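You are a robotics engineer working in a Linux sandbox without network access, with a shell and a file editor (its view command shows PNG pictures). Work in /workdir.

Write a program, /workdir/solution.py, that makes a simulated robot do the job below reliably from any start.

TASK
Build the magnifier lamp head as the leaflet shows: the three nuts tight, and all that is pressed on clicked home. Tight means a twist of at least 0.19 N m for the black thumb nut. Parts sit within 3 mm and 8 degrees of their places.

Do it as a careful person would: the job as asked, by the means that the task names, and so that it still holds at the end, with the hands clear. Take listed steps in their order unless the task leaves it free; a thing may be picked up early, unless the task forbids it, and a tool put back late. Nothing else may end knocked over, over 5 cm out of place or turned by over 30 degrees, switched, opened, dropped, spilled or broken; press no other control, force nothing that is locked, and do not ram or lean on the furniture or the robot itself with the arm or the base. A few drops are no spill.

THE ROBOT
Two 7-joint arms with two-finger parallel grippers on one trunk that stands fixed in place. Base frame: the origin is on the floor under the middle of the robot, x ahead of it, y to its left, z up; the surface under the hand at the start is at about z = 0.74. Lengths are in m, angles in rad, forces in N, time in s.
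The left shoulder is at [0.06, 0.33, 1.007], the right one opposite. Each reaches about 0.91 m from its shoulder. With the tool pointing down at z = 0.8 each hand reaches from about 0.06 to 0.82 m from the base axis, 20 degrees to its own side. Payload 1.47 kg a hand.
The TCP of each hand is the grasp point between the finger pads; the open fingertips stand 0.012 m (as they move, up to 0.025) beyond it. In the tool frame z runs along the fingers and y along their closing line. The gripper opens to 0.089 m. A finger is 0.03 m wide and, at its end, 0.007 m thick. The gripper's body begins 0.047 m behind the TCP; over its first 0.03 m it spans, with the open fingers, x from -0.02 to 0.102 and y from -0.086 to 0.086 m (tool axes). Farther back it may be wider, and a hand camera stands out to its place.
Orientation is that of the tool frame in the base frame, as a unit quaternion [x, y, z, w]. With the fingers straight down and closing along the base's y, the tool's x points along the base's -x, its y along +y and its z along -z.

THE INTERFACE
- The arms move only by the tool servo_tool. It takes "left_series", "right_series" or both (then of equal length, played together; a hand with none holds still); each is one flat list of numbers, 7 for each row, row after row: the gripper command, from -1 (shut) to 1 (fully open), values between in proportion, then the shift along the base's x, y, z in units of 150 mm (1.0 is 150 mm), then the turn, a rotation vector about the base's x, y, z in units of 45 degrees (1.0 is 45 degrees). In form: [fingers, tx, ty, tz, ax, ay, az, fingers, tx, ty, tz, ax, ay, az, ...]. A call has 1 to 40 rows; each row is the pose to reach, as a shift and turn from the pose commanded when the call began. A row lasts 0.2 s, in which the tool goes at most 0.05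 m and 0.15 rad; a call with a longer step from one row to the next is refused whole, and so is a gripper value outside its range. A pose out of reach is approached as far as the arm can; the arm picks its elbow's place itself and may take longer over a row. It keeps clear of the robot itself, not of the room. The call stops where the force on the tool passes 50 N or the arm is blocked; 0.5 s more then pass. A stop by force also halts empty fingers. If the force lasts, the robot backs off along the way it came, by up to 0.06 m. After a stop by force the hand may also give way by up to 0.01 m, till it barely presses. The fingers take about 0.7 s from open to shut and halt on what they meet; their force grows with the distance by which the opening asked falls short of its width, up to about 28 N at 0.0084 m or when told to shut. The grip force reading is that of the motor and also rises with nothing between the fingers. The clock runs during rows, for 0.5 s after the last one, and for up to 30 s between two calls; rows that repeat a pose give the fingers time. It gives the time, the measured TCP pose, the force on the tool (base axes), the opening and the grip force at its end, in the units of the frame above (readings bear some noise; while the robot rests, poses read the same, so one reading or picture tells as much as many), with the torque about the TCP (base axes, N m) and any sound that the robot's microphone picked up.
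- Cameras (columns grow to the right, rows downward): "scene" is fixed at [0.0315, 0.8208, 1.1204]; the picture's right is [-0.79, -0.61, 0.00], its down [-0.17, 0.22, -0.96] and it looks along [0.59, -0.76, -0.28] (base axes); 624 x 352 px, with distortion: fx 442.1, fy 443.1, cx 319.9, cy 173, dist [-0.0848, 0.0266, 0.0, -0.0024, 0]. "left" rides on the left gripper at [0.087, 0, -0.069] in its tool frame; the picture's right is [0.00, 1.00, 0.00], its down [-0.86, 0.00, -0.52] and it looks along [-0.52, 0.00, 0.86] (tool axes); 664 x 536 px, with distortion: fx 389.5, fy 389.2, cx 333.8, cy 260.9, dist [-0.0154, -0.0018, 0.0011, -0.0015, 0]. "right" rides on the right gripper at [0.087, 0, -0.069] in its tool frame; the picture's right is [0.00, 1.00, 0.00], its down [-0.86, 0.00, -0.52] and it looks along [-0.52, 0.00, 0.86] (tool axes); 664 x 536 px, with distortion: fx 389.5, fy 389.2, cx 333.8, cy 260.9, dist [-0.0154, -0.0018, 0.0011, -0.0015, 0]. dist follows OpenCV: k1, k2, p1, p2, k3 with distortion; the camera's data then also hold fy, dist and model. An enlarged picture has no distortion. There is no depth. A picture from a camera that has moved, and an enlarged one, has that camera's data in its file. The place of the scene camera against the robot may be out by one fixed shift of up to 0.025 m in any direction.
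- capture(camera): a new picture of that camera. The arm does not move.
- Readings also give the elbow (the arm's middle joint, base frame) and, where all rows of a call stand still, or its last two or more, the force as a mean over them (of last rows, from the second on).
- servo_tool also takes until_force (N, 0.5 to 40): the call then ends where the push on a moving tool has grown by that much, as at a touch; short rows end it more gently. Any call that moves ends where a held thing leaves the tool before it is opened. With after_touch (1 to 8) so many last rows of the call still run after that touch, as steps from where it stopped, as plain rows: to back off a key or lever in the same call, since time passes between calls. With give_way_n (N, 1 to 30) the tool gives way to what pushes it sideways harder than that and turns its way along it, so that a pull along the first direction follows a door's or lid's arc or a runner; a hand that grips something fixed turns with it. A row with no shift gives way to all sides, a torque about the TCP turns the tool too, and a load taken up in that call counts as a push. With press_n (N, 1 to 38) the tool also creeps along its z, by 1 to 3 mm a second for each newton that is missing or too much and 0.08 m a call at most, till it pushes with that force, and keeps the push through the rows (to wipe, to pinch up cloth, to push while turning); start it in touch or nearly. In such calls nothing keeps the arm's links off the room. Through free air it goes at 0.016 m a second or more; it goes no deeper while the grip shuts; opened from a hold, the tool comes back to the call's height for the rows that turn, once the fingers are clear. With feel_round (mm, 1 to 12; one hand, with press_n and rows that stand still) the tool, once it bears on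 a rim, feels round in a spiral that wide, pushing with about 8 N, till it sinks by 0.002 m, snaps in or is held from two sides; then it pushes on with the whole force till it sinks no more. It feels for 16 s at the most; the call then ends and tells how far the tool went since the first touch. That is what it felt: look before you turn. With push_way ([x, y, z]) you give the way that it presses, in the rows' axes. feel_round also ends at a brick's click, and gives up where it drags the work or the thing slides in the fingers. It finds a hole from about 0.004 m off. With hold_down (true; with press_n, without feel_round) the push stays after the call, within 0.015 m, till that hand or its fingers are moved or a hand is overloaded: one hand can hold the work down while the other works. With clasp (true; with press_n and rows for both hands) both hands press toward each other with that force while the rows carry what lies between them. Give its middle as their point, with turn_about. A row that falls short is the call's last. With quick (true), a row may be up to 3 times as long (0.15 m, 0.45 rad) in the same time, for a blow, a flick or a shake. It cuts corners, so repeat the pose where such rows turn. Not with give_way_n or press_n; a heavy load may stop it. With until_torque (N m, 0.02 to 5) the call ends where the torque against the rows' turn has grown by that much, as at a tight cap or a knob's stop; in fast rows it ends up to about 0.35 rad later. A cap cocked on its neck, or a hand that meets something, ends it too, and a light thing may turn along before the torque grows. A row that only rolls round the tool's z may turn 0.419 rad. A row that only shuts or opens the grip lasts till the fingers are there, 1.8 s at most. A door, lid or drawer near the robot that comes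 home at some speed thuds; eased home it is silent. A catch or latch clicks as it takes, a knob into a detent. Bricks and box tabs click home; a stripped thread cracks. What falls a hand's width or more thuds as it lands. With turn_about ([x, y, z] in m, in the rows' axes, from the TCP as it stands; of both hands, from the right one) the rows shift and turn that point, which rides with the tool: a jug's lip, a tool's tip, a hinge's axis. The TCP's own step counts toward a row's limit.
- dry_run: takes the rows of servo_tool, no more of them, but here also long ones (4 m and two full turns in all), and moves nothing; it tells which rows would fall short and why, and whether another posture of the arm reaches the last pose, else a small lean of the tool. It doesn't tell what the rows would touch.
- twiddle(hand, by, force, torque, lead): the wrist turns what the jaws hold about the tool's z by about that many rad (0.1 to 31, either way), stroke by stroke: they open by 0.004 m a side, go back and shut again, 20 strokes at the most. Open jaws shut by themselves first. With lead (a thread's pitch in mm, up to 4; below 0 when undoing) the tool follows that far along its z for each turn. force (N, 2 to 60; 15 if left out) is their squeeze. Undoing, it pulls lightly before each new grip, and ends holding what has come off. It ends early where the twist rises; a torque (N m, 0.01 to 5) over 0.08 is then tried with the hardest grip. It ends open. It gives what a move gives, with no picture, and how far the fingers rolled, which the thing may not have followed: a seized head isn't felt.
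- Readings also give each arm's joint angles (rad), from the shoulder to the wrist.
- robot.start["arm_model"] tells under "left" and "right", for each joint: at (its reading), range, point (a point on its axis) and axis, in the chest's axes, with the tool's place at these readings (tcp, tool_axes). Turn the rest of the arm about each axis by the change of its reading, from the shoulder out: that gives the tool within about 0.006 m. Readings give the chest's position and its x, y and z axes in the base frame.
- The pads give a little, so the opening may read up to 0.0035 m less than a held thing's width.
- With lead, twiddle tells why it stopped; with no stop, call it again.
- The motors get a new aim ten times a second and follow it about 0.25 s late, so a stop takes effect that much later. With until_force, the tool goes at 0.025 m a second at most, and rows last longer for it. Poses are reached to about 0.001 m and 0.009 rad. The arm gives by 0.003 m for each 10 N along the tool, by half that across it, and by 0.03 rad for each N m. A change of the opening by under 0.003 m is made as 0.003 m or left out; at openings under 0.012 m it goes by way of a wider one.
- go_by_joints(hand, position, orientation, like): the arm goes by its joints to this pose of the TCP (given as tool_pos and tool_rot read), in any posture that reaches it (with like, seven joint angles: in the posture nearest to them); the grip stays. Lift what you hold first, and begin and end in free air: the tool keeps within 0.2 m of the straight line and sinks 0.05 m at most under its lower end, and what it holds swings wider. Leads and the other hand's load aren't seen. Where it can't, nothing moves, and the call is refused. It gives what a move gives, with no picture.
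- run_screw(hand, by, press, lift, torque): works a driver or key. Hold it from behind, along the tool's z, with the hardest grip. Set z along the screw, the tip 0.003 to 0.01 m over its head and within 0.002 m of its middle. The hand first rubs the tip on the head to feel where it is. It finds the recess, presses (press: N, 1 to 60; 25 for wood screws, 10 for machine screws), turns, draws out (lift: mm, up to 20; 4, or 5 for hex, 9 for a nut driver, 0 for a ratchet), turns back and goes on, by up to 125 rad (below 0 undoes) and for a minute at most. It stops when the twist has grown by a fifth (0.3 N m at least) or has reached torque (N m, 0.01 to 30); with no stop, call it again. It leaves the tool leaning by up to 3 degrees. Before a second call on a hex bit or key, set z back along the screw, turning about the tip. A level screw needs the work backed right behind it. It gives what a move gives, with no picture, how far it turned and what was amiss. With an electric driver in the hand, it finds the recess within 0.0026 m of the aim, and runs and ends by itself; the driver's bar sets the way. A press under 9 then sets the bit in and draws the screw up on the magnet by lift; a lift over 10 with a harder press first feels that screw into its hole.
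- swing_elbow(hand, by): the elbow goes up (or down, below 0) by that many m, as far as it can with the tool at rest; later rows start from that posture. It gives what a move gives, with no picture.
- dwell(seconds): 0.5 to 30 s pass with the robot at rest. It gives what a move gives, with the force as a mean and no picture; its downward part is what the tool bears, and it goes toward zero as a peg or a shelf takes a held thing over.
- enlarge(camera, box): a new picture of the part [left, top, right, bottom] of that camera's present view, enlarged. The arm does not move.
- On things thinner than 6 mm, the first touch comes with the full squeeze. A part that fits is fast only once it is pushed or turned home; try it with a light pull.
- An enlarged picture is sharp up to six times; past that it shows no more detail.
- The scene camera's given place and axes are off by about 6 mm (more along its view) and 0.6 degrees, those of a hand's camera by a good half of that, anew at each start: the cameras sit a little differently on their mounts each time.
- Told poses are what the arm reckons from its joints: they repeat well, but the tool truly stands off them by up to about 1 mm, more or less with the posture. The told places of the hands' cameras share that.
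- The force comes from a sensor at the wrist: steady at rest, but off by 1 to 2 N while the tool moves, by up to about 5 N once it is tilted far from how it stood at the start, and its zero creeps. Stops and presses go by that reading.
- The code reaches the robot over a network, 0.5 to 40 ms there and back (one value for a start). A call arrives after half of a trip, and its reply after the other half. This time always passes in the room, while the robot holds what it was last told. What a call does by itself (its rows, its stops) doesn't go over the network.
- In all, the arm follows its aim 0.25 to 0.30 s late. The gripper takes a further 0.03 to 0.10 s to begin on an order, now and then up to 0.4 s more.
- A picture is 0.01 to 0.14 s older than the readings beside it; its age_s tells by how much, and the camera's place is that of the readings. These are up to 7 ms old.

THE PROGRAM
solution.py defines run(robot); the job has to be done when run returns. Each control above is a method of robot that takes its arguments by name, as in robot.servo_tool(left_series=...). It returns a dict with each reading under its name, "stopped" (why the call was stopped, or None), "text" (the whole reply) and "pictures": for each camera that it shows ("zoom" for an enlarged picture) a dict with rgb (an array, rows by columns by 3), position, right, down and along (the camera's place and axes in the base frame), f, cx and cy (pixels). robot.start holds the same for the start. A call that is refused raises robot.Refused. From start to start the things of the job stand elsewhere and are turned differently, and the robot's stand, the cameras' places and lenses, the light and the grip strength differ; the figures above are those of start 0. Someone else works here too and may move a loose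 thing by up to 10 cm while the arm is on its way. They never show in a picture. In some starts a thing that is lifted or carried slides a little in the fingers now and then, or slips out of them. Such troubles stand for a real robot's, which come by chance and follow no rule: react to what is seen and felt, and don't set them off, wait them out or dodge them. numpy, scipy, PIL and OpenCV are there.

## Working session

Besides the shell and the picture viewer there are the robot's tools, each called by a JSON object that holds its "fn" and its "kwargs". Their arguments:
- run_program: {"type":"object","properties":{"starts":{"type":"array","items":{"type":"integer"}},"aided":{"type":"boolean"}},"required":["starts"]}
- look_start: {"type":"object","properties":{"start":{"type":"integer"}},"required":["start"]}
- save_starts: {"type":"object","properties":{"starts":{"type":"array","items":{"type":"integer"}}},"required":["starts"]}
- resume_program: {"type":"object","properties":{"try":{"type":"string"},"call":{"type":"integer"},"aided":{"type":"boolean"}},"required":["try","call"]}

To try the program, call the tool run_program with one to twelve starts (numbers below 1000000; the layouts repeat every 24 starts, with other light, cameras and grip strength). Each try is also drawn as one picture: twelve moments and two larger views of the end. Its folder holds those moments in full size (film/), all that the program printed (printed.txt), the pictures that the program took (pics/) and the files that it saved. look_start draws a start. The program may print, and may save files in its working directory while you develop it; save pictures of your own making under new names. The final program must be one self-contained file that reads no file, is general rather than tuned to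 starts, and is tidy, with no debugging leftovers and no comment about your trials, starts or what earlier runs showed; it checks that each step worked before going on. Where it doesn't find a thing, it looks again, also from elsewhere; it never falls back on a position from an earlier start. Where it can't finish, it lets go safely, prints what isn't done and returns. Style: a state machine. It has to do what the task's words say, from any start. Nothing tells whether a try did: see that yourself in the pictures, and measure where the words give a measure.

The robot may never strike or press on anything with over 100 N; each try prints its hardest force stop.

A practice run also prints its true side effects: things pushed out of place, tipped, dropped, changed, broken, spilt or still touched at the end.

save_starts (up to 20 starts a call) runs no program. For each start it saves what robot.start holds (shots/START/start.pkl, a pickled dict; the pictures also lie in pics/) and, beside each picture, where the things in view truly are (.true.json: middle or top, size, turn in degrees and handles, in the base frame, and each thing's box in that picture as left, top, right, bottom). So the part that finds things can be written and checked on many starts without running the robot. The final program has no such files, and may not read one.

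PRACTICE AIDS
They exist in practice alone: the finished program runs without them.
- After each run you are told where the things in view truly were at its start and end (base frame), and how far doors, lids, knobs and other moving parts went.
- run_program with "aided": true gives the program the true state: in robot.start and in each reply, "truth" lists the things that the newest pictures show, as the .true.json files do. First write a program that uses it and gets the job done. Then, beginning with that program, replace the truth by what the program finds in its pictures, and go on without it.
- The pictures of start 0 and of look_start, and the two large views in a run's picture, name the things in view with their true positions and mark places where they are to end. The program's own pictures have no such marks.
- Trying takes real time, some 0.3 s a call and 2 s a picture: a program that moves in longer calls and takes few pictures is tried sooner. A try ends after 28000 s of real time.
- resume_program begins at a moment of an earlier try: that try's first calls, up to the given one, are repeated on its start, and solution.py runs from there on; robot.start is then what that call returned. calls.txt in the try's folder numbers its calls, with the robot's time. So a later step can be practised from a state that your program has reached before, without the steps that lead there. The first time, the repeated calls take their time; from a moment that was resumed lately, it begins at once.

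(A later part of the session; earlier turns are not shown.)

```bash
cd /workdir; cat src/g_job.py
```

```text
# ---------------------------------------------------------------------------------------------
# The state machine
# ---------------------------------------------------------------------------------------------

SNUG_TORQUE = 0.11
TIGHT_TORQUE = 0.2
AMPLE_TORQUE = 0.265
THREAD_PITCH = 1.0
THREAD_LENGTH = 5.7
NUT_OPENING = 30 * MM
MOST_SETBACKS = 10
MOST_TRIES = 24


class State(enum.Enum):
    """Each state is worked by the method of Job with its name, which gives the next state."""
    EXPLORE = enum.auto()
    CALIBRATE = enum.auto()
    SURVEY = enum.auto()
    DRAW_NEAR = enum.auto()
    CHOOSE = enum.auto()
    REOPEN = enum.auto()
    INSPECT = enum.auto()
    DECIDE = enum.auto()
    PLAN_GRASP = enum.auto()
    NUDGE = enum.auto()
    PICK = enum.auto()
    SET_DOWN = enum.auto()
    ALIGN = enum.auto()
    INSERT = enum.auto()
    RUN_DOWN = enum.auto()
    TIGHTEN = enum.auto()
    UNSCREW = enum.auto()
    PRESS = enum.auto()
    PRESS_WITH_BOTH = enum.auto()
    TICK_OFF = enum.auto()
    RECOVER = enum.auto()
    GIVE_UP = enum.auto()
    FINISH = enum.auto()
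    DONE = enum.auto()


FASTENING = {Fixing.SCREWED: State.RUN_DOWN, Fixing.PRESSED: State.PRESS,
             Fixing.PRESSED_BY_BOTH: State.PRESS_WITH_BOTH}


class Job:
    def __init__(self, robot):
        readings = dict(robot.start)
        self.robot = robot
        self.arms = [Arm(robot, side, readings) for side in ("left", "right")]
        self.arms[0].partner, self.arms[1].partner = self.arms[::-1]
        self.uncalibrated = list(self.arms)
        self.bench = self.planner = None
        self.open_seats = list(LEAFLET)
        self.taken_up = set()  # seats on which work has begun
        self.in_doubt = set()  # seats to look at before a part is fetched for them
        self.pressed = set()  # seats whose part has been pressed with the full force
        self.threaded = []  # seats whose nut has caught its thread
        self.stack_in_doubt = False
        self.twists_due = [(seat, hard) for hard in (False, True, True, True)
                           for seat in LEAFLET if seat.kind is NUT]
        self.thing = self.plan = None
        self.inspector = None
        self.second_opinion = False
        self.carrying = False
        self.setbacks = self.tries = 0

    def run(self):
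        state = State.EXPLORE
        while state is not State.DONE:
            try:
                state = getattr(self, state.name.lower())()
            except (Trouble, self.robot.Refused) as trouble:
                state = self.setback(state, trouble)

    def setback(self, state, trouble):
        print(f"{state.name}: {trouble}")
        self.setbacks += 1
        if state is State.FINISH and self.setbacks > MOST_SETBACKS:
            return State.DONE
        if state is State.GIVE_UP:
            return State.FINISH
        return State.GIVE_UP if self.setbacks > MOST_SETBACKS else State.RECOVER

    @property
    def seat(self):
        return self.open_seats[0]

    @property
    def target(self):
        return self.bench.housing @ self.seat.pose().p

    @property
    def nuts_are_on(self):
        return not any(seat.kind is NUT for seat in self.open_seats)

    @property
    def swing(self):
        """After a setback things are looked at from other sides, this far round."""
        return 25 * DEG * (0, 1, -1)[self.setbacks % 3]

    def open_again(self, seat):
        self.bench.seated.pop(seat, None)
        self.open_seats = sorted({seat, *self.open_seats}, key=LEAFLET.index)

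    def use(self, arm):
        """Gives the bench to this arm; the other one gets out of its way."""
        arm.partner.park()
        self.arm = arm
        return arm

    def nearest_arm(self, point):
        return min(self.arms, key=lambda arm: apart(point, arm.shoulder) - 0.03 * (arm is self.arm))

    # Getting to know the bench

    def explore(self):
        """Finds the housing anywhere in front of the robot."""
        for (x, y), arm in itertools.product(((0.36, 0.1), (0.25, 0.1), (0.5, 0.25)), self.arms):
            self.use(arm).travel(Pose((x, y * arm.sign, 1.05), attitude(np.pi + 0.15 * arm.sign)))
            chart = Chart((x - 0.15, -0.45), (x + 0.55, 0.45))
            for guess in chart.search([arm.look()], HOUSING, MAT_Z)[:2]:
                arm.travel(arm.vantage(guess.p, -120 * DEG * arm.sign, 0.17))
                result = find_housing([arm.look()], guess, loose=True)
                if result:
                    self.bench = Bench(level((*result.pose.p[:2], MAT_Z), result.pose.yaw))
                    self.planner = Planner(self.bench, self.arms)
                    return State.CALIBRATE
        raise Trouble("the housing is not in sight")

    def calibrate(self):
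        """Learns how high each hand truly is, how its camera sits, and that one's colour cast."""
        for arm in sorted(self.uncalibrated, key=lambda arm: arm is not self.arm):
            self.use(arm).feel_height(self.bench.housing.p)
            centre = self.bench.housing.p + 0.01 * UP
            aside = np.cross(UP, heading(azimuth(centre - arm.shoulder)))
            stations = [(-130, 0.17, 0.05), (-90, 0.17, -0.05), (-45, 0.10, 0), (0, 0.17, 0),
                        (50, 0.17, 0), (90, 0.10, 0), (130, 0.17, 0)]
            views = []
            for twist, distance, offset in stations[::1 if arm.twist < 0 else -1]:
                arm.travel(arm.vantage(centre + offset * aside, twist * DEG, distance))
                views.append(arm.look())
            result = calibrate(views, self.bench.housing, [])
            if result is None:
                self.bench = None
                raise Trouble(f"the {arm.side} camera does not see the housing well")
            arm.camera.correction, self.bench.housing = result
            mat = np.concatenate([view.rgb[view.painted(MAT_BLUE) > 0] for view in views])
            gains = MAT_RGB / np.median(mat, axis=0)
            arm.camera.balance = gains / gains.mean()
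            self.uncalibrated.remove(arm)
        return State.SURVEY

    def survey(self):
        """Looks over the whole bench."""
        centre = self.bench.mat[1].p if self.bench.mat else self.bench.housing.p + (0.04, 0, 0)
        views = []
        for arm in sorted(self.arms, key=lambda arm: arm is not self.arm):
            self.use(arm)
            way = 1 if arm.twist < 0 else -1
            for offset, twist in ((0.35, -90), (0.11, -90), (0.11, 90), (0.35, 90)):
                point = centre + (-0.02, offset * arm.sign, 0)
                arm.travel(arm.vantage(point, way * twist * DEG + self.swing, 0.25))
                views.append(arm.look())
        self.in_doubt = self.taken_up.intersection(self.open_seats)
        if self.bench.mat is None:
            self.bench.find_mat(views)
        else:
            self.relocate(views)
        kinds = list(dict.fromkeys(seat.kind for seat in self.open_seats))
        self.bench.take_stock(views, kinds)
        return State.DRAW_NEAR

    def relocate(self, views):
        """Finds the housing anew, for it may have been moved; a loose part may hide much of it."""
        bench = self.bench
        for guess in [bench.housing, *bench.chart().search(views, HOUSING, MAT_Z)[:2]]:
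            arm = self.use(self.nearest_arm(guess.p))
            arm.travel(arm.vantage(guess.p, self.swing, 0.15))
            above = [arm.look()]
            if bench.seek(above, guess.p, 0.02) or bench.seek(above, guess.p, 0.12, self.in_doubt):
                return
        raise Trouble("the housing is not in sight")

    def draw_near(self):
        """Pulls the housing by its rim where a stud or socket is too far for an upright hand."""
        bench, planner = self.bench, self.planner
        seats = [seat for seat in (*self.open_seats, *(seat for seat, _ in self.twists_due))
                 if seat.kind in (NUT, YELLOW_BULB, PURPLE_BULB)]
        if planner.slack_over(seats, 0 * UP) > 8 * MM:
            return State.CHOOSE
        for thing in bench.unknown_round_housing():
            self.examine(self.use(self.nearest_arm(thing.middle)), thing)
        arm, shift = planner.for_drawing_near(seats)
        self.use(arm).opening = RIM_OPENING
        arm.travel(arm.overhead(planner.at_rim(shift)))
        bench.locate([arm.look()])
        pinch = planner.at_rim(shift)
        arm.approach(pinch.shifted(0.012 * UP))
        arm.settle(pinch.shifted(0.012 * UP), 0.6 * MM)
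        arm.approach(pinch)
        arm.grip(0.0)
        arm.shift(shift * (1 + 1.5 * MM / np.linalg.norm(shift)), 3 * MM, until_force=20)
        arm.grip(RIM_OPENING)
        arm.rise()
        before, bench.housing = bench.housing, bench.housing.shifted(shift)
        bench.locate([arm.look()])
        if apart(before.p, bench.housing.p) < 0.5 * np.linalg.norm(shift):
            raise Trouble("the housing did not come along")
        return State.DRAW_NEAR

    # Fetching a part

    def choose(self):
        """Takes up the next step of the leaflet."""
        if self.twists_due and self.nuts_are_on:
            return State.TIGHTEN
        if not self.open_seats:
            return State.FINISH
        seat, bench = self.seat, self.bench
        if seat not in self.taken_up:
            self.taken_up.add(seat)
            self.setbacks = self.tries = 0
        if seat in self.in_doubt:
            self.in_doubt.remove(seat)
            bench.things.append(Thing(seat.kind, bench.housing @ seat.pose()))
        things = [thing for thing in bench.things if thing.kind is seat.kind]
        if not things:
            raise Trouble(f"no {seat.kind.name} is in sight")
        if self.stack_in_doubt and not any(map(bench.covers_stack, bench.things)):
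            return State.REOPEN
        return self.turn_to(min(things, key=lambda thing: (
            apart(thing.middle, self.target) > 0.012, bench.doubts(thing),
            apart(thing.middle, self.target) if self.tries else 0)))

    def turn_to(self, thing):
        self.thing, self.second_opinion = thing, False
        self.inspector = self.nearest_arm(thing.middle)
        return State.INSPECT

    def reopen(self):
        """Has the topmost ring looked at again, for it may be moved until all nuts are on."""
        rings = [seat for seat in LEAFLET if seat.kind.stacked and seat in self.bench.seated]
        if rings and not self.nuts_are_on:
            self.open_again(rings[-1])
            self.in_doubt.add(rings[-1])
        self.stack_in_doubt = False
        return State.CHOOSE

    def examine(self, arm, thing):
        """Learns how the thing lies; if it is not there, it is struck off the list."""
        shape, point = thing.kind.shape, thing.middle.copy()
        distance = 0.13 if thing.kind.wide else 0.085
        views = arm.look_round(point, shape.radius + 0.03, distance, self.swing)
        cover = [(shape, thing.pose)]
        if apart(point, self.bench.housing.p) < 0.07 and not self.bench.refit(views, cover):
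            self.bench.locate([arm.look()], cover)
        at_seat = thing.kind is self.seat.kind and apart(point, self.target) < 0.012
        pose = self.bench.recognise(views, thing, self.seat if at_seat else None)
        if pose is None or self.bench.has_twin(thing, pose @ shape.middle):
            self.bench.things.remove(thing)
            self.bench.phantoms.append(thing)
            return False
        thing.pose, thing.known = pose, True
        if pose.tilt < 3 * DEG and not at_seat:
            thing.pose = level(thing.middle - shape.middle, pose.yaw)
        return True

    def inspect(self):
        arm, thing = self.use(self.inspector), self.thing
        if not self.examine(arm, thing):
            if self.setbacks:
                return State.CHOOSE
            raise Trouble(f"the {thing.kind.name} is not where it was")
        for other in self.bench.unknown_neighbours(thing):
            self.examine(arm, other)
        return State.DECIDE

    def looks_fixed(self):
        """Whether a part that sits in its seat needs nothing more."""
        seat = self.seat
        proud = self.bench.misfit(self.thing.pose, seat)[1] - seat.home
        if seat in self.pressed:
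            return proud < (1.0 if seat.kind.small else 0.6)
        return seat.kind.stacked or (seat.kind is NUT and proud < 1.8)

    def hands_over(self, arm):
        """Lets this arm inspect the thing too, but only once; tells whether it is to do so now."""
        self.second_opinion = arm is not self.inspector and not self.second_opinion
        if self.second_opinion:
            self.inspector = arm
        return self.second_opinion

    def decide(self):
        """Decides what the part needs next."""
        seat = self.seat
        seated = self.thing.kind is seat.kind and self.bench.sits_in(self.thing, seat)
        if seated and self.looks_fixed():
            return State.TICK_OFF
        if self.tries >= MOST_TRIES:
            return State.GIVE_UP
        self.tries += not self.second_opinion
        if seated:
            return FASTENING[seat.kind.fixing]
        if self.threaded and (seat.kind.stacked or seat in self.threaded):
            return State.INSPECT if self.hands_over(self.inspector.partner) else State.UNSCREW
        return State.PLAN_GRASP

    def plan_grasp(self):
        """Finds a grasp that takes the thing to its seat, or else to a free spot on the mat.

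        What blocks the seat is set aside, and so is a ring that lies askew on others.
        """
        thing, seat, bench, planner = self.thing, self.seat, self.bench, self.planner
        due = thing.kind is seat.kind
        self.plan = planner.to_seat(thing, seat, self.inspector) if due else None
        if self.plan is None:
            finishers = planner.finishers(thing, seat) if due else self.arms
            if not finishers:
                return self.turn_to(bench.nearest_to(self.target, thing))
            self.plan = planner.to_rest(thing, finishers)
        elif bench.covers_stack(thing) and bench.seated:
            self.plan.finishers, self.stack_in_doubt = [self.plan.arm], True
        if self.hands_over(self.plan.arm if self.plan else self.inspector):
            return State.INSPECT
        return State.PICK if self.plan else State.NUDGE

    def nudge(self):
        """Drags a part that no hand can take by its top, to where there is more room."""
        thing = self.thing
        arm, tool, drag = self.planner.for_nudge(thing)
        self.use(arm).opening = 0.0
        arm.travel(arm.overhead(tool))
        arm.approach(tool.shifted(12 * MM * UP), 0.01)
        arm.settle(tool.shifted(12 * MM * UP), 0.7 * MM)
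        if arm.touch_down(16 * MM, 2):
            arm.shift(drag, 2 * MM, press_n=3, push_way=(-UP).tolist())
            thing.pose, thing.known = thing.pose.shifted(0.5 * drag), not thing.kind.small
        arm.rise()
        return State.INSPECT

    def pick(self):
        plan, thing, bench = self.plan, self.thing, self.bench
< truncated lines 348-382 >
...uble(f"the fingers hold {self.arm.gap / MM:.1f} mm, not the "
                          f"{self.thing.kind.name}")

    def see_hold(self):
        """Learns from a picture how the thing sits in the fingers, for it may have slid."""
        self.feel_hold()
        arm, plan, kind = self.arm, self.plan, self.thing.kind
        expected = arm.pose @ plan.grasp.inverse()
        view = arm.look(expected @ kind.shape.middle, kind.shape.radius + 0.012)
        result = fit_held(view, kind, view.tool @ plan.grasp.inverse())
        if result.share < 0.6 - 0.04 * self.setbacks:
            raise Trouble(f"the {kind.name} has moved in the fingers")
        plan.grasp = result.pose.inverse() @ view.tool

    def let_go(self, opening):
        self.thing.pose = self.arm.pose @ self.plan.grasp.inverse()
        self.arm.grip(opening)
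        self.carrying = False

    def put_down(self):
        """Sets the held thing on a free spot of the mat."""
        arm, plan, name = self.arm, self.plan, self.thing.kind.name
        for rest in self.planner.rests(plan):
            arm.travel(arm.overhead(rest))
            wrist = arm.wrist_joint(rest, arm.twist)
            if self.bench.wrist_clearance(wrist[None]) > 0 and arm.can_reach([rest]):
                break
        else:
            raise Trouble(f"there is no place to set the {name} down")
        arm.approach(rest.shifted(UP * 12 * MM))
        if not arm.touch_down(20 * MM, 2.5):
            raise Trouble(f"the {name} does not come down on the mat")
        opening = arm.gap + 10 * MM
        self.let_go(opening - 6 * MM)
        arm.grip(opening)
        arm.straighten()

    def set_down(self):
        thing = self.thing
        self.put_down()
        thing.known = not thing.kind.small
        self.inspector = min(self.arms, key=lambda other: apart(other.shoulder, thing.middle)
                             + apart(other.shoulder, self.target))
        due = thing.kind is self.seat.kind and not self.stack_in_doubt
        return State.INSPECT if due else State.CHOOSE

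    # Putting a part in

    def goal(self, height):
        return self.planner.at_seat(self.seat, self.plan.spin, self.plan.grasp, height)

    def held(self, view):
        return [(self.thing.kind.shape, view.tool @ self.plan.grasp.inverse())]

    def height(self):
        """How high the held part is in the housing, in mm."""
        return self.bench.misfit(self.arm.pose @ self.plan.grasp.inverse(), self.seat)[1]

    def align(self):
        """Brings the part over its seat, by the pictures."""
        arm, seat, kind = self.arm, self.seat, self.seat.kind
        for _ in range(3):
            before = self.bench.housing
            inward = before.R[:, 0] * min(84 - seat.at[0], 0) * 1.3 * MM
            arm.travel(arm.overhead(self.goal(seat.mouth).shifted(inward)))
            self.feel_hold()
            view = arm.look()
            self.bench.locate([view], self.held(view))
            if apart(before.p, self.bench.housing.p) < 0.01:
                break
        arm.move(arm.overhead(self.goal(seat.mouth)))
        arm.approach(self.goal(seat.mouth + 8), 0.01)
        self.see_hold()
        view = arm.look()
        self.bench.refit([view], self.held(view))
        goal = self.goal(seat.entered)
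        if self.planner.rate(arm, goal, (self.plan.width,), self.thing, -1.5 * MM) == -np.inf:
            raise Trouble(f"the {kind.name} sits badly in the fingers")
        return State.INSERT

    def insert(self):
        """Lowers the part; where it meets the seat's rim, it tries again a little to the side."""
        arm, seat, kind = self.arm, self.seat, self.seat.kind
        offsets = [0 * UP] + [radius * MM * heading((angle + 30 * radius) * DEG)
                              for radius in (1.1, 2.2) for angle in (0, 180, 60, 240, 120, 300)]
        start = seat.mouth + 2.5
        for attempt, offset in enumerate(offsets):
            arm.approach(self.goal(start).shifted(offset), 2 * MM)
            arm.settle(self.goal(start).shifted(offset))
            self.lower()
            if kind.stacked and self.height() < seat.home - 3:
                raise Trouble(f"there is nothing under the {kind.name}")
            if kind.fixing is Fixing.PRESSED:
                if not arm.push((9, 17)) and self.height() < seat.entered:
                    arm.push((24, 31))
            if arm.snapped or self.height() < seat.entered:
                self.let_go(self.plan.width + kind.letting_go)
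                arm.rise()
                if kind is NUT:
                    return State.RUN_DOWN
                self.inspector = arm
                return State.TICK_OFF if arm.snapped else State.INSPECT
            arm.shift(2 * MM * UP)
            if attempt % 3 == 1:
                self.see_hold()
            start = self.height()
        raise Trouble(f"the {kind.name} does not go in")

    def lower(self):
        """Lowers the held part into its seat for as long as a light push takes it farther."""
        for _ in range(3):
            before = self.height()
            self.arm.touch_down((before - self.seat.home + 4) * MM, 3)
            self.feel_hold()
            if self.height() < self.seat.entered or self.height() > before - 0.5:
                return

    def tick_off(self):
        seat = self.open_seats.pop(0)
        spin = (self.bench.housing.inverse() @ self.thing.pose).yaw
        period = 2 * np.pi / (seat.kind.symmetry or 1)
        self.bench.seated[seat] = seat.pose() @ level(yaw=round(spin / period) * period)
        wanted = [seat.kind for seat in self.open_seats]
        self.bench.things = [thing for thing in self.bench.things
                             if thing is not self.thing and thing.kind in wanted]
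        self.stack_in_doubt = False
        return State.CHOOSE

    # Screwing

    def stand_at(self, seat):
        """Brings an open hand round the nut; gives whether it faces outward (0) or inward (pi)."""
        def comfort(arm, flip):
            return min(arm.comfort(self.planner.at_nut(seat, flip, end * STROKE / 2))
                       for end in (1, -1)) + 0.1 * (arm is self.arm)

        arm, flip = max(itertools.product(self.arms, (0, np.pi)), key=lambda pair: comfort(*pair))
        self.arm.rise()
        self.use(arm).opening = NUT_OPENING
        arm.travel(arm.overhead(self.planner.at_nut(seat, flip)))
        self.bench.locate([arm.look()])
        arm.approach(self.planner.at_nut(seat, flip).shifted(0.02 * UP), 0.01)
        self.bench.locate([arm.look()])
        arm.settle(self.planner.at_nut(seat, flip).shifted(0.02 * UP), 0.5 * MM)
        arm.approach(self.planner.at_nut(seat, flip))
        return flip

    def take_nut(self, seat, flip, swing=STROKE / 2):
        """Grips the nut at the start of a stroke; gives the way from the TCP to the nut's axis."""
        arm, start = self.arm, self.planner.at_nut(seat, flip, swing)
        arm.move(start)
        arm.settle(start, 0.8 * MM)
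        arm.idle_force, arm.idle_torque = arm.force, arm.torque
        arm.grip(0.0)
        if arm.gap < NUT_WIDTH / 2:
            self.threaded = [other for other in self.threaded if other.at is not seat.at]
        if abs(arm.gap - NUT_WIDTH) > 2 * MM:
            raise Trouble("the fingers do not hold the nut")
        return (self.bench.housing @ seat.pose().p - start.p) * (1, 1, 0)

    def spin_nut(self, seat, flip):
        """Turns the nut on by one quick stroke; tells whether it has come to bear."""
        axis = self.take_nut(seat, flip)
        self.arm.roll(-STROKE, 0.14, turn_about=axis.tolist(), until_torque=SNUG_TORQUE)
        bears = self.arm.stopped is not None and self.arm.gap > NUT_WIDTH - 4 * MM
        self.arm.grip(NUT_OPENING)
        return bears

    def wrench_nut(self, seat, flip):
        """Turns the nut on by one stroke of small steps; gives the twist that it has borne.

        A stop by torque would spring back and undo it, so the twist is read after each step.
        It counts when it is read twice running.
        """
        arm, axis = self.arm, self.take_nut(seat, flip)
        twist = borne = 0.0
        for _ in range(14):
            arm.roll(-STROKE / 14, turn_about=axis.tolist())
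            last, twist = twist, arm.torque - arm.idle_torque - np.cross(axis, arm.force)[2]
            borne = max(borne, min(last, twist))
            if borne > AMPLE_TORQUE:
                break
        arm.grip(NUT_OPENING)
        return borne

    def run_down(self):
        """Turns the nut down to just over the clamp, which a nut that pulls alone would tilt."""
        seat = self.seat
        proud = min(self.bench.misfit(self.thing.pose, seat)[1] - seat.home, THREAD_LENGTH)
        turns = (proud - 0.3) / THREAD_PITCH
        flip = self.stand_at(seat)
        if seat not in self.threaded:
            self.threaded.append(seat)
        for count in range(1, 1 + int(turns * 2 * np.pi / STROKE)):
            if self.spin_nut(seat, flip):
                break
            if count % 10 == 0:
                self.bench.locate([self.arm.look()])
        self.thing.pose = self.bench.housing @ seat.pose()
        self.stack_in_doubt = True
        return State.CHOOSE

    def tighten(self):
        """Turns one nut on.  The nuts take turns: once till they bear, then hard, for some rounds.

        Fingers too weak for an ample twist go on for a few strokes once the nut is tight.
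        """
        seat, hard = self.twists_due[0]
        flip, twists = self.stand_at(seat), []
        for _ in range(20):
            if hard:
                twists.append(self.wrench_nut(seat, flip))
                done = twists[-1] > AMPLE_TORQUE or np.sum(np.greater(twists, TIGHT_TORQUE)) == 3
            else:
                done = self.spin_nut(seat, flip)
            if done:
                self.arm.rise()
                self.twists_due.pop(0)
                return State.CHOOSE
        raise Trouble("a nut does not get tight")

    def pulls_free(self):
        """Whether the gripped nut follows a light pull; if not, the hand goes back."""
        arm, start = self.arm, self.arm.pose
        arm.shift(7 * MM * UP, 1 * MM, until_force=3)
        arm.rest()
        if not arm.stopped and arm.idle_force[2] - arm.force[2] < 1.5:
            return True
        arm.move(start, 2 * MM)
        return False

    def unscrew(self):
        """Takes the last nut off again, to be set aside."""
        seat, bench = self.threaded[-1], self.bench
        raised = replace(seat, home=seat.home + 2.3)
        flip, arm = self.stand_at(raised), self.arm
        for count in range(60):
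            axis, tool = self.take_nut(raised, flip, -STROKE / 2), arm.pose
            if count % 6 == 0 and self.pulls_free():
                break
            arm.roll(STROKE, 0.14, turn_about=axis.tolist())
            arm.grip(NUT_OPENING)
        else:
            raise Trouble("a nut does not come off")
        self.threaded.remove(seat)
        self.open_again(seat)
        self.thing = nut = Thing(NUT, bench.housing @ seat.pose(seat.home + THREAD_LENGTH))
        bench.things = [nut, *(thing for thing in bench.things
                               if apart(thing.middle, nut.middle) > 0.012)]
        self.plan = Plan(arm, nut, nut.pose.inverse() @ tool, NUT_WIDTH, NUT_OPENING, 0.0,
                         finishers=[arm])
        self.carrying = True
        return State.SET_DOWN

    # Pressing

    def press(self):
        """Presses the part with the fingertips until it clicks home."""
        seat, kind = self.seat, self.seat.kind
        self.arm.rise()
        arm, tool = self.planner.for_press(self.thing, seat, [self.arm, self.arm.partner])
        self.use(arm).opening = WIDE_OPEN
        arm.travel(arm.overhead(tool))
        before = self.bench.housing
        self.bench.locate([arm.look()], [(kind.shape, before @ seat.pose())])
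        above = (self.bench.housing @ before.inverse() @ tool).shifted(
            UP * (seat.entered - seat.home + 3) * MM)
        arm.opening, arm.snapped = kind.straddle, False
        arm.approach(above, 0.01)
        arm.settle(above, 0.6 * MM)
        arm.touch_down((seat.entered - seat.home + 6) * MM, 3)
        arm.push((15, 24, 31, 38))
        arm.grip(2 * kind.straddle)
        return self.after_press([arm])

    def after_press(self, arms):
        """A click tells that the part is home; without one it is looked at again."""
        self.pressed.add(self.seat)
        for arm in arms:
            arm.rise()
        return State.TICK_OFF if arms[0].snapped else self.turn_to(self.thing)

    def press_with_both(self):
        """Presses a wide ring home with one hand on each side of it."""
        seat, housing = self.seat, self.bench.housing
        top = seat.entered + 9 + 4
        self.arm.rise()
        for arm in sorted(self.arms, key=lambda arm: arm is not self.arm):
            arm.opening, arm.snapped = 0.0, False
            tip = housing.p + np.array([0, 92 * arm.sign, top]) * MM
            above = Pose(tip + UP * tip_length(0.0), attitude(0.0))
            arm.travel(arm.overhead(above))
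            arm.approach(above, 0.01)
            arm.settle(above, 0.8 * MM)
        left, right = self.arms
        for force in (4, 9, 14, 19, 25):
            left.servo({**left.still(4), **right.still(4)}, press_n=force,
                       push_way=(-UP - 0.135 * (left.outward + right.outward)).tolist())
            if left.snapped:
                break
        for arm in self.arms:
            arm.unload()
        return self.after_press(self.arms)

    # Setbacks and the end

    def put_away(self):
        """Empties the hand: what it still holds is set down on the mat."""
        arm, plan = self.arm, self.plan
        if self.carrying and arm.gap > 2 * MM:
            arm.rise()
            self.thing.pose = arm.pose @ plan.grasp.inverse()
            plan.release_pitch = np.clip(pitch_of(plan.grasp.R), *PITCH_RANGE)
            plan.finishers = [arm]
            self.put_down()
        self.carrying = False
        for arm in self.arms:
            if arm.pose.p[2] < TRAVEL_Z - 4 * MM:
                arm.grip(min(arm.gap + 8 * MM, WIDE_OPEN) if arm.gap > 2 * MM else 0.0)
            arm.straighten()
            arm.opening = WIDE_OPEN

    def recover(self):
        self.stack_in_doubt = True
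        self.put_away()
        return State.CALIBRATE if self.bench else State.EXPLORE

    def give_up(self):
        self.put_away()
        return State.FINISH

    def finish(self):
        for arm in self.arms:
            arm.park()
        return State.DONE

    def report(self):
        missing = [f"{seat.kind.name} not fitted" for seat in self.open_seats]
        missing += ["thumb nut not tight"] * len({seat for seat, _ in self.twists_due})
        print("Not done: " + ", ".join(missing) if missing else "The lamp head is built.")


def run(robot):
    job = Job(robot)
    job.run()
    job.report()
```

```bash
cd /workdir; awk '$1>=820 && $1<=1000' runs/047_start44/log.txt | cut -c1-220 | head -120
```

```text
  840.6   stock [130, 131, 132, 133, 134, 135, 136, 137] neck h(768,37) diffus(695,219) thumb (766,-350) thumb (474,-127) thumb (651,-211) thumb (600,-148) thumb (519,-101) thumb (786,415) thumb (571,-142) thumb (687,-89
  840.6 DRAW_NEAR thumb nut #605 r tw 25/25 elbow 1.23 [ 0.5 -0.   0. ]
  840.6 CHOOSE thumb nut #605 r tw 25/25 elbow 1.23 [ 0.5 -0.   0. ]
  840.6 REOPEN thumb nut #605 r tw 25/25 elbow 1.23 [ 0.5 -0.   0. ]
  840.6 CHOOSE clamp ring #605 r tw 25/25 elbow 1.23 [ 0.5 -0.   0. ]
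  840.6 INSPECT clamp ring #605 r tw 25/25 elbow 1.23 [ 0.5 -0.   0. ]
  855.1   fit refit [139, 140, 141] 1261/1351 moved [-0.1  0.3  0.2] [ 0. -0. -0.] at [606.5 -42.5 750. ]
  855.1   recognise clamp ring [139, 140, 141] (array([606.8, -42.4, 788.3]), 0.1, np.float64(0.1)) was [606.5 -42.8 788. ] TRUE [617. -43. 788.] T0 y-90.0 0.4s
  855.1 DECIDE clamp ring #614 r tw -81/-90 elbow 1.22 [ 0.8 -0.4  0.2]
  855.1 TICK_OFF clamp ring #614 r tw -81/-90 elbow 1.22 [ 0.8 -0.4  0.2]
  855.1 CHOOSE thumb nut #614 r tw -81/-90 elbow 1.22 [ 0.8 -0.4  0.2]
  855.1 INSPECT thumb nut #614 r tw -81/-90 elbow 1.22 [ 0.8 -0.4  0.2]
  863.0   fit refit [142, 143, 144] 329/363 moved [-0.3 -0.3  0.5] [0.  0.  0.1] at [606.2 -42.9 750.4]
  863.0   recognise thumb nut [142, 143, 144] None was [666.5 -42.7 791.5] TRUE [ 651. -209.  757.] T0 y-49.0 11.1s
  863.0 CHOOSE thumb nut #623 r tw 133/140 elbow 1.17 [ 0.2  0.3 -0.3]
  863.0 INSPECT thumb nut #623 r tw 133/140 elbow 1.17 [ 0.2  0.3 -0.3]
  882.3   recognise thumb nut [145, 146, 147] (array([679.3, -84.5, 751.8]), 2.8, np.float64(-3.0)) was [686.9 -89.3 769. ] TRUE [ 651. -209.  757.] T0 y-49.0 6.5s
  882.3 DECIDE thumb nut #633 r tw -81/-90 elbow 1.16 [ 0.6 -0.4  0.3]
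  882.3 PLAN_GRASP thumb nut #633 r tw -81/-90 elbow 1.16 [ 0.6 -0.4  0.3]
  882.3   plan None 0.6s
  882.3   plan None 3.1s
  882.3 NUDGE thumb nut #633 r tw -81/-90 elbow 1.16 [ 0.6 -0.4  0.3]
  882.3 TROUBLE no hand can take or move the thumb nut
  882.3 RECOVER thumb nut #633 r tw -81/-90 elbow 1.16 [ 0.6 -0.4  0.3]
  898.8 CALIBRATE thumb nut #635 r tw -82/-90 elbow 1.16 [ 0.6 -0.4  0.3]
  898.8 SURVEY thumb nut #635 r tw -82/-90 elbow 1.16 [ 0.6 -0.4  0.3]
  941.1   stock [148, 149, 150, 151, 152, 153, 154, 155] neck h(768,37) diffus(695,219) thumb (768,-349) thumb (474,-125) thumb (651,-209) thumb (547,-130) thumb (513,-91) thumb (529,-1) thumb (831,415) thumb (855,415) t
  941.1 DRAW_NEAR thumb nut #666 r tw -28/-25 elbow 1.23 [ 0.4  0.2 -0.1]
  941.1 CHOOSE thumb nut #666 r tw -28/-25 elbow 1.23 [ 0.4  0.2 -0.1]
  941.1 REOPEN thumb nut #666 r tw -28/-25 elbow 1.23 [ 0.4  0.2 -0.1]
  941.1 CHOOSE clamp ring #666 r tw -28/-25 elbow 1.23 [ 0.4  0.2 -0.1]
  941.1 INSPECT clamp ring #666 r tw -28/-25 elbow 1.23 [ 0.4  0.2 -0.1]
  956.6   fit refit [157, 158, 159] 1278/1392 moved [ 0.  -0.1 -0. ] [ 0.  -0.1 -0. ] at [606.4 -42.7 749.9]
  956.6   recognise clamp ring [157, 158, 159] (array([606.8, -42.5, 788.4]), 0.1, np.float64(0.1)) was [606.3 -42.6 788.2] TRUE [617. -43. 788.] T0 y-90.0 0.4s
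  956.6 DECIDE clamp ring #675 r tw 79/90 elbow 1.21 [ 0.1  0.5 -0.3]
  956.6 TICK_OFF clamp ring #675 r tw 79/90 elbow 1.21 [ 0.1  0.5 -0.3]
  956.6 CHOOSE thumb nut #675 r tw 79/90 elbow 1.21 [ 0.1  0.5 -0.3]
  956.6 INSPECT thumb nut #675 r tw 79/90 elbow 1.21 [ 0.1  0.5 -0.3]
  964.3   fit refit [160, 161, 162] 358/379 moved [ 0.1 -0.1  0.2] [0. 0. 0.] at [606.5 -42.8 750.1]
  964.3   recognise thumb nut [160, 161, 162] None was [666.3 -42.5 791.7] TRUE [ 651. -209.  757.] T0 y-49.0 0.3s
  964.3 CHOOSE thumb nut #684 r tw -134/-140 elbow 1.17 [ 0.6 -0.3  0.2]
  964.3 INSPECT thumb nut #684 r tw -134/-140 elbow 1.17 [ 0.6 -0.3  0.2]
  973.5   recognise thumb nut [163, 164, 165] (array([678.6,  -0.7, 751.8]), 3.9, np.float64(-1.5)) was [685.4   0.7 769. ] TRUE [ 651. -209.  757.] T0 y-49.0 8.1s
  973.5 DECIDE thumb nut #694 r tw 80/90 elbow 1.14 [ 0.2  0.4 -0.4]
  973.5 PLAN_GRASP thumb nut #694 r tw 80/90 elbow 1.14 [ 0.2  0.4 -0.4]
  973.5   plan None 0.4s
  973.5   plan None 2.6s
  973.5 NUDGE thumb nut #694 r tw 80/90 elbow 1.14 [ 0.2  0.4 -0.4]
  973.5 TROUBLE no hand can take or move the thumb nut
  973.5 RECOVER thumb nut #694 r tw 80/90 elbow 1.14 [ 0.2  0.4 -0.4]
  990.7 CALIBRATE thumb nut #696 r tw 80/90 elbow 1.15 [ 0.2  0.4 -0.4]
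  990.7 SURVEY thumb nut #696 r tw 80/90 elbow 1.15 [ 0.2  0.4 -0.4]
```

```bash
cd /workdir; cat src/e_bench.py
```

```text
# ---------------------------------------------------------------------------------------------
# What is known of the bench
# ---------------------------------------------------------------------------------------------

@dataclass(eq=False)
class Thing:
    """A loose part.  Until it has been seen from near by, only its middle may be known."""
    kind: Kind
    pose: Pose
    known: bool = True

    @property
    def middle(self):
        return self.pose @ self.kind.shape.middle

    def obstacle(self):
        if self.known:
            return self.kind.shape, self.pose
        radius = self.kind.shape.radius / MM
        return Shape([Tube(0, radius + 1, -10, 1.6 * radius)]), self.pose.at_height(MAT_Z)


class Bench:
    """The mat, the leaflet behind it, the housing with what sits in it, and the loose parts."""

    def __init__(self, housing):
        self.housing = housing
        self.seated = {}
        self.things = []
        self.phantoms = []
        self.mat = self.leaflet = self.table = None

    @property
    def shape(self):
        """The shape by which the housing is found in pictures."""
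        return HOODED_HOUSING if any(seat.kind is HOOD for seat in self.seated) else HOUSING

    def cover(self):
        """The shapes and poses of the parts that sit in the housing."""
        return [(seat.kind.shape, self.housing @ pose) for seat, pose in self.seated.items()]

    def scenery(self):
        return [(HOUSING, self.housing), *self.cover()]

    def obstacles(self, but=None):
        """All that is in the way; mere patches of colour in the housing are likely its own."""
        return [self.leaflet, *self.scenery(),
                *(thing.obstacle() for thing in self.things if thing is not but
                  and (thing.known or not self.in_housing(thing.middle)))]

    def in_housing(self, points):
        x, y, _ = np.moveaxis(self.housing.inverse() @ points / MM, -1, 0)
        return (np.hypot(x, y) < 105) | ((abs(x - 140) < 45) & (abs(y) < 31))

    def covers_stack(self, thing):
        """Whether the thing is one of the stacked rings, and lies on the housing."""
        return thing.kind.stacked and self.in_housing(thing.middle)

    def nearest_to(self, point, but):
        """The loose thing that comes nearest to a point at which the fingers lack room."""
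        def distance(thing):
            shape, pose = thing.obstacle()
            return shape.distance(pose.inverse() @ point)

        near = [thing for thing in self.things if thing is not but and distance(thing) < 0.07]
        if not near:
            raise Trouble(f"no hand can get to the seat of the {but.kind.name}")
        return min(near, key=distance)

    def above_ground(self, points):
        shape, pose = self.mat
        return np.minimum(points[..., 2] - TABLE_Z, shape.distance(pose.inverse() @ points))

    def room(self, points, but=None, enough=0.01):
        """How far each point is from the nearest obstacle, up to what is enough."""
        room = np.full(len(points), enough)
        for shape, pose in self.obstacles(but):
            near = np.linalg.norm(points - pose @ shape.middle, axis=1) < shape.radius + enough
            if near.any():
                room[near] = np.minimum(room[near], shape.distance(pose.inverse() @ points[near]))
        return room

    def clearance(self, points, but=None):
        """The least distance from the obstacles; below 0 also for points that graze the ground."""
        if self.above_ground(points).min() < 1 * MM:
            return -1 * MM
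        return self.room(points, but).min()

    def wrist_clearance(self, middles):
        table = self.table.distance(self.mat[1].inverse() @ middles)
        return min(table.min(), self.room(middles, enough=0.1).min()) - WRIST_RADIUS

    def free_spots(self, thing):
        """Places on the mat with room for the thing, and how much room there is to spare."""
        (shape, pose), radius = self.mat, thing.kind.shape.radius
        half = shape.solids[0].high[:2] - min(radius + 0.01, 0.07)
        grid = itertools.product(*(np.linspace(-h, h, int(h / 0.01)) for h in half), [4 * MM])
        spots = pose @ np.array(list(grid))
        spare = self.room(spots, thing, radius + 0.045) - radius
        free = (spare > (0.022 if thing.kind.small else 0.004)) & (
            np.linalg.norm(spots - self.housing.p, axis=1) > 0.1)
        return spots[free] - 4 * MM * UP, spare[free]

    def misfit(self, pose, seat):
        """How far a part at this pose is beside its seat, how high it is in mm, and its tilt."""
        inside = self.housing.inverse() @ pose
        return apart(inside.p, seat.pose().p), inside.p[2] / MM, inside.tilt

    def sits_in(self, thing, seat):
        beside, height, tilt = self.misfit(thing.pose, seat)
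        if seat.kind.stacked:
            return beside < 2.5 * MM and abs(height - seat.home) + 45 * tilt < 2.2
        return (beside < 2.5 * MM and height < seat.entered
                and tilt < (8 if seat.kind.small else 3) * DEG)

    def find_mat(self, views):
        chart = Chart(self.housing.p[:2] - (0.3, 0.55), self.housing.p[:2] + (0.35, 0.55))
        blue = chart.blend(views, MAT_Z, [view.painted(MAT_BLUE) for view in views]) > 0.5
        blue = cv2.morphologyEx(blue.astype(np.uint8), cv2.MORPH_OPEN, np.ones((7, 7)))
        borders = cv2.findContours(blue, cv2.RETR_EXTERNAL, cv2.CHAIN_APPROX_NONE)[0]
        borders = [border for border in borders if cv2.contourArea(border) * chart.CELL ** 2 > 0.01]
        if not borders:
            raise Trouble("the mat is not in sight")
        cells = np.concatenate(borders)[:, 0]
        axes = level(yaw=wrap(cv2.minAreaRect(cells)[2] * DEG, np.pi / 2))
        points = (chart.points(MAT_Z)[cells[:, 1], cells[:, 0]] @ axes.R)[:, :2]
        low, high = (np.array([np.median(row[abs(row - end(row)) < 7 * MM]) for row in points.T])
                     for end in (np.min, np.max))
        self.lay_out(axes @ Pose((*(low + high) / 2, MAT_Z)), *((high - low) / 2 / MM + 2))

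    def lay_out(self, pose, x, y):
        """Notes the mat, and what the arms keep out of: the leaflet and the neighbours' places."""
        self.mat = Shape([Block((-x, -y, -20), (x, y, 0))]), pose
        self.table = Shape([Block((-x - 60, -y - 50, -100), (x + 300, y + 50, 0)),
                            *(Block((-x - 100, side * (y + 50), -100), (x + 300, side * 1000, 70))
                              for side in (1, -1))])
        self.leaflet = (Shape([Block((0, -240, -150), (300, 240, 0))]),
                        pose @ Pose((x * MM + 0.02, 0, TABLE_Z - MAT_Z), turn((0, -52 * DEG, 0))))

    def chart(self):
        shape, pose = self.mat
        half = shape.solids[0].high[:2] + 0.12
        return Chart(pose.p[:2] - half, pose.p[:2] + half)

    def on_table(self, points):
        """Which points are over the table, and not behind the leaflet's foot."""
        shape, pose = self.mat
        x, y, _ = np.moveaxis(pose.inverse() @ points, -1, 0)
        half_x, half_y, _ = shape.solids[0].high
        back = half_x + np.where(abs(y) < 0.24, 0.02, 0.07)
        return (-half_x - 0.026 < x) & (x < back) & (abs(y) < half_y + 0.06)

    def find_small(self, views, kind):
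        """Small patches of the kind's colour, the likeliest first."""
        chart = self.chart()
        inside = self.in_housing(chart.points(MAT_Z))
        z = MAT_Z + np.where(inside, 19, 5) * MM
        score = chart.blend(views, z, [view.painted(kind.paint) for view in views])
        score = cv2.GaussianBlur(score, (0, 0), 5 * MM / chart.CELL)
        score = cv2.morphologyEx(score, cv2.MORPH_TOPHAT,
                                 cv2.getStructuringElement(cv2.MORPH_ELLIPSE, (41, 41)))
        score = score * self.on_table(chart.points(MAT_Z))
        score[inside] *= 0.5 if kind.paint is BLACK else 0.9
        places = [np.append(place, z[index]) for place, index in chart.peaks(score, 0.2, 0.02, 16)]
        alike = [(shape, pose) for shape, pose in self.obstacles() if shape in
                 [other.shape for other in KINDS if other.paint == kind.paint]]
        return [Thing(kind, Pose(place - kind.shape.middle), known=False) for place in places
                if all(shape.distance(pose.inverse() @ np.append(place[:2], pose.p[2] + 5 * MM))
                       > 8 * MM for shape, pose in alike)]

    def find_large(self, views, kind):
        def allowed(pose):
            return self.on_table(pose.p) and apart(pose.p, self.housing.p) > 0.02

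        result = recognise_large(views, kind, self.chart(), self.scenery(), 0.3, allowed)
        return [Thing(kind, result.pose)] if result and result.share > 0.3 else []

    def take_stock(self, views, kinds):
        """Lists the loose parts of these kinds."""
        self.things = []
        for kind in sorted(kinds, key=lambda kind: kind.small):
            self.things += (self.find_small if kind.small else self.find_large)(views, kind)

    def has_twin(self, thing, middle):
        """Whether the part at this place is on the list already."""
        return any(other is not thing and other.kind is thing.kind and other.known
                   and apart(other.middle, middle) < 5 * MM for other in self.things)

    def unknown_neighbours(self, thing):
        """The things that may be in the way of the fingers at this one."""
        return [other for other in self.things if not other.known
                and apart(other.middle, thing.middle) < 0.042 and not self.in_housing(other.middle)]

    def unknown_round_housing(self):
        """The things that may be in the way of the housing when it is shifted."""
        return [thing for thing in self.things if not thing.known
                and HOUSING.distance(self.housing.inverse() @ thing.middle) < 0.06
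                and not self.in_housing(thing.middle)]

    def doubts(self, thing):
        """How often such a thing has been looked for there in vain."""
        return sum(other.kind is thing.kind and apart(other.middle, thing.middle) < 0.012
                   for other in self.phantoms)

    def buries(self, points):
        """Whether any of the points lie deep in the housing's own body."""
        return HOUSING.distance(self.housing.inverse() @ points).min() < -3.3 * MM

    def in_seat(self, views, seat):
        """Fits of the seat's part, at the heights at which it may sit or hang in the seat."""
        kind, cover = seat.kind, self.scenery()
        heights = np.arange(seat.home, seat.mouth + 2, 3)
        fits = [fit(views, kind.shape, self.housing @ seat.pose(height), (2, 2, 3, 4, 4, 3),
                    (3, 2, 1.5, 1, 0.8, 0.7), cover) for height in heights]
        return [result for result in fits if paint_share(views, kind, result.pose) > 0.5]

    def recognise(self, views, thing, seat=None):
        """The thing's pose in pictures from near by, or None if it is not there."""
        kind, cover = thing.kind, self.scenery()
        fits = self.in_seat(views, seat) if seat else []
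        if thing.known and not seat:
            fits.append(fit(views, kind.shape, thing.pose, (5, 5, 5, 6, 6, 8),
                            (4, 3, 2, 1.5, 1, 0.8, 0.7), cover))
        if kind.small:
            result = recognise_small(views, kind, thing.middle, cover)
            if result and not self.buries(result.pose @ kind.shape.skin(2 * MM)):
                fits.append(result)
        elif not fits or best_of(fits).share < 0.75:
            span = kind.shape.radius + 0.04
            chart = Chart(thing.middle[:2] - span, thing.middle[:2] + span)
            fits.append(recognise_large(views, kind, chart, cover, 0.6))
        best = best_of(filter(None, fits))
        enough = 0.5 if kind.wide else 0.6
        return best.pose if best and best.share > enough and best.matched > 50 else None

    def refit(self, views, held=()):
        """Corrects the housing's pose if it is near the known one; tells whether that was so."""
        for wide in ((), (8, 6, 5, 4)):
            result = fit(views, self.shape, self.housing, (5, 5, 1.5, 0.2, 0.2, 5),
                         (*wide, 3, 2, 1.5, 1, 0.8, 0.8), [*self.cover(), *held])
            if result.share > 0.62 and result.matched > 30:
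                self.housing = level(result.pose.p, result.pose.yaw)
                return True
        return False

    def seek(self, views, place, radius, seats=()):
        """Whether the housing is within a radius of a place, with parts lying in these seats."""
        near = level(place, self.housing.yaw)
        parts = {**{seat: seat.pose() for seat in seats}, **self.seated}
        cover = [(seat.kind.shape, near @ pose) for seat, pose in parts.items()]
        result = find_housing(views, near, cover, radius=radius, shape=self.shape)
        if result:
            self.housing = level(result.pose.p, result.pose.yaw)
        return result is not None

    def locate(self, views, held=()):
        """Brings the housing's pose up to date from pictures taken over it."""
        if not (self.refit(views, held) or self.seek(views, self.housing.p, 0.12)):
            raise Trouble("the housing is not in sight")
```

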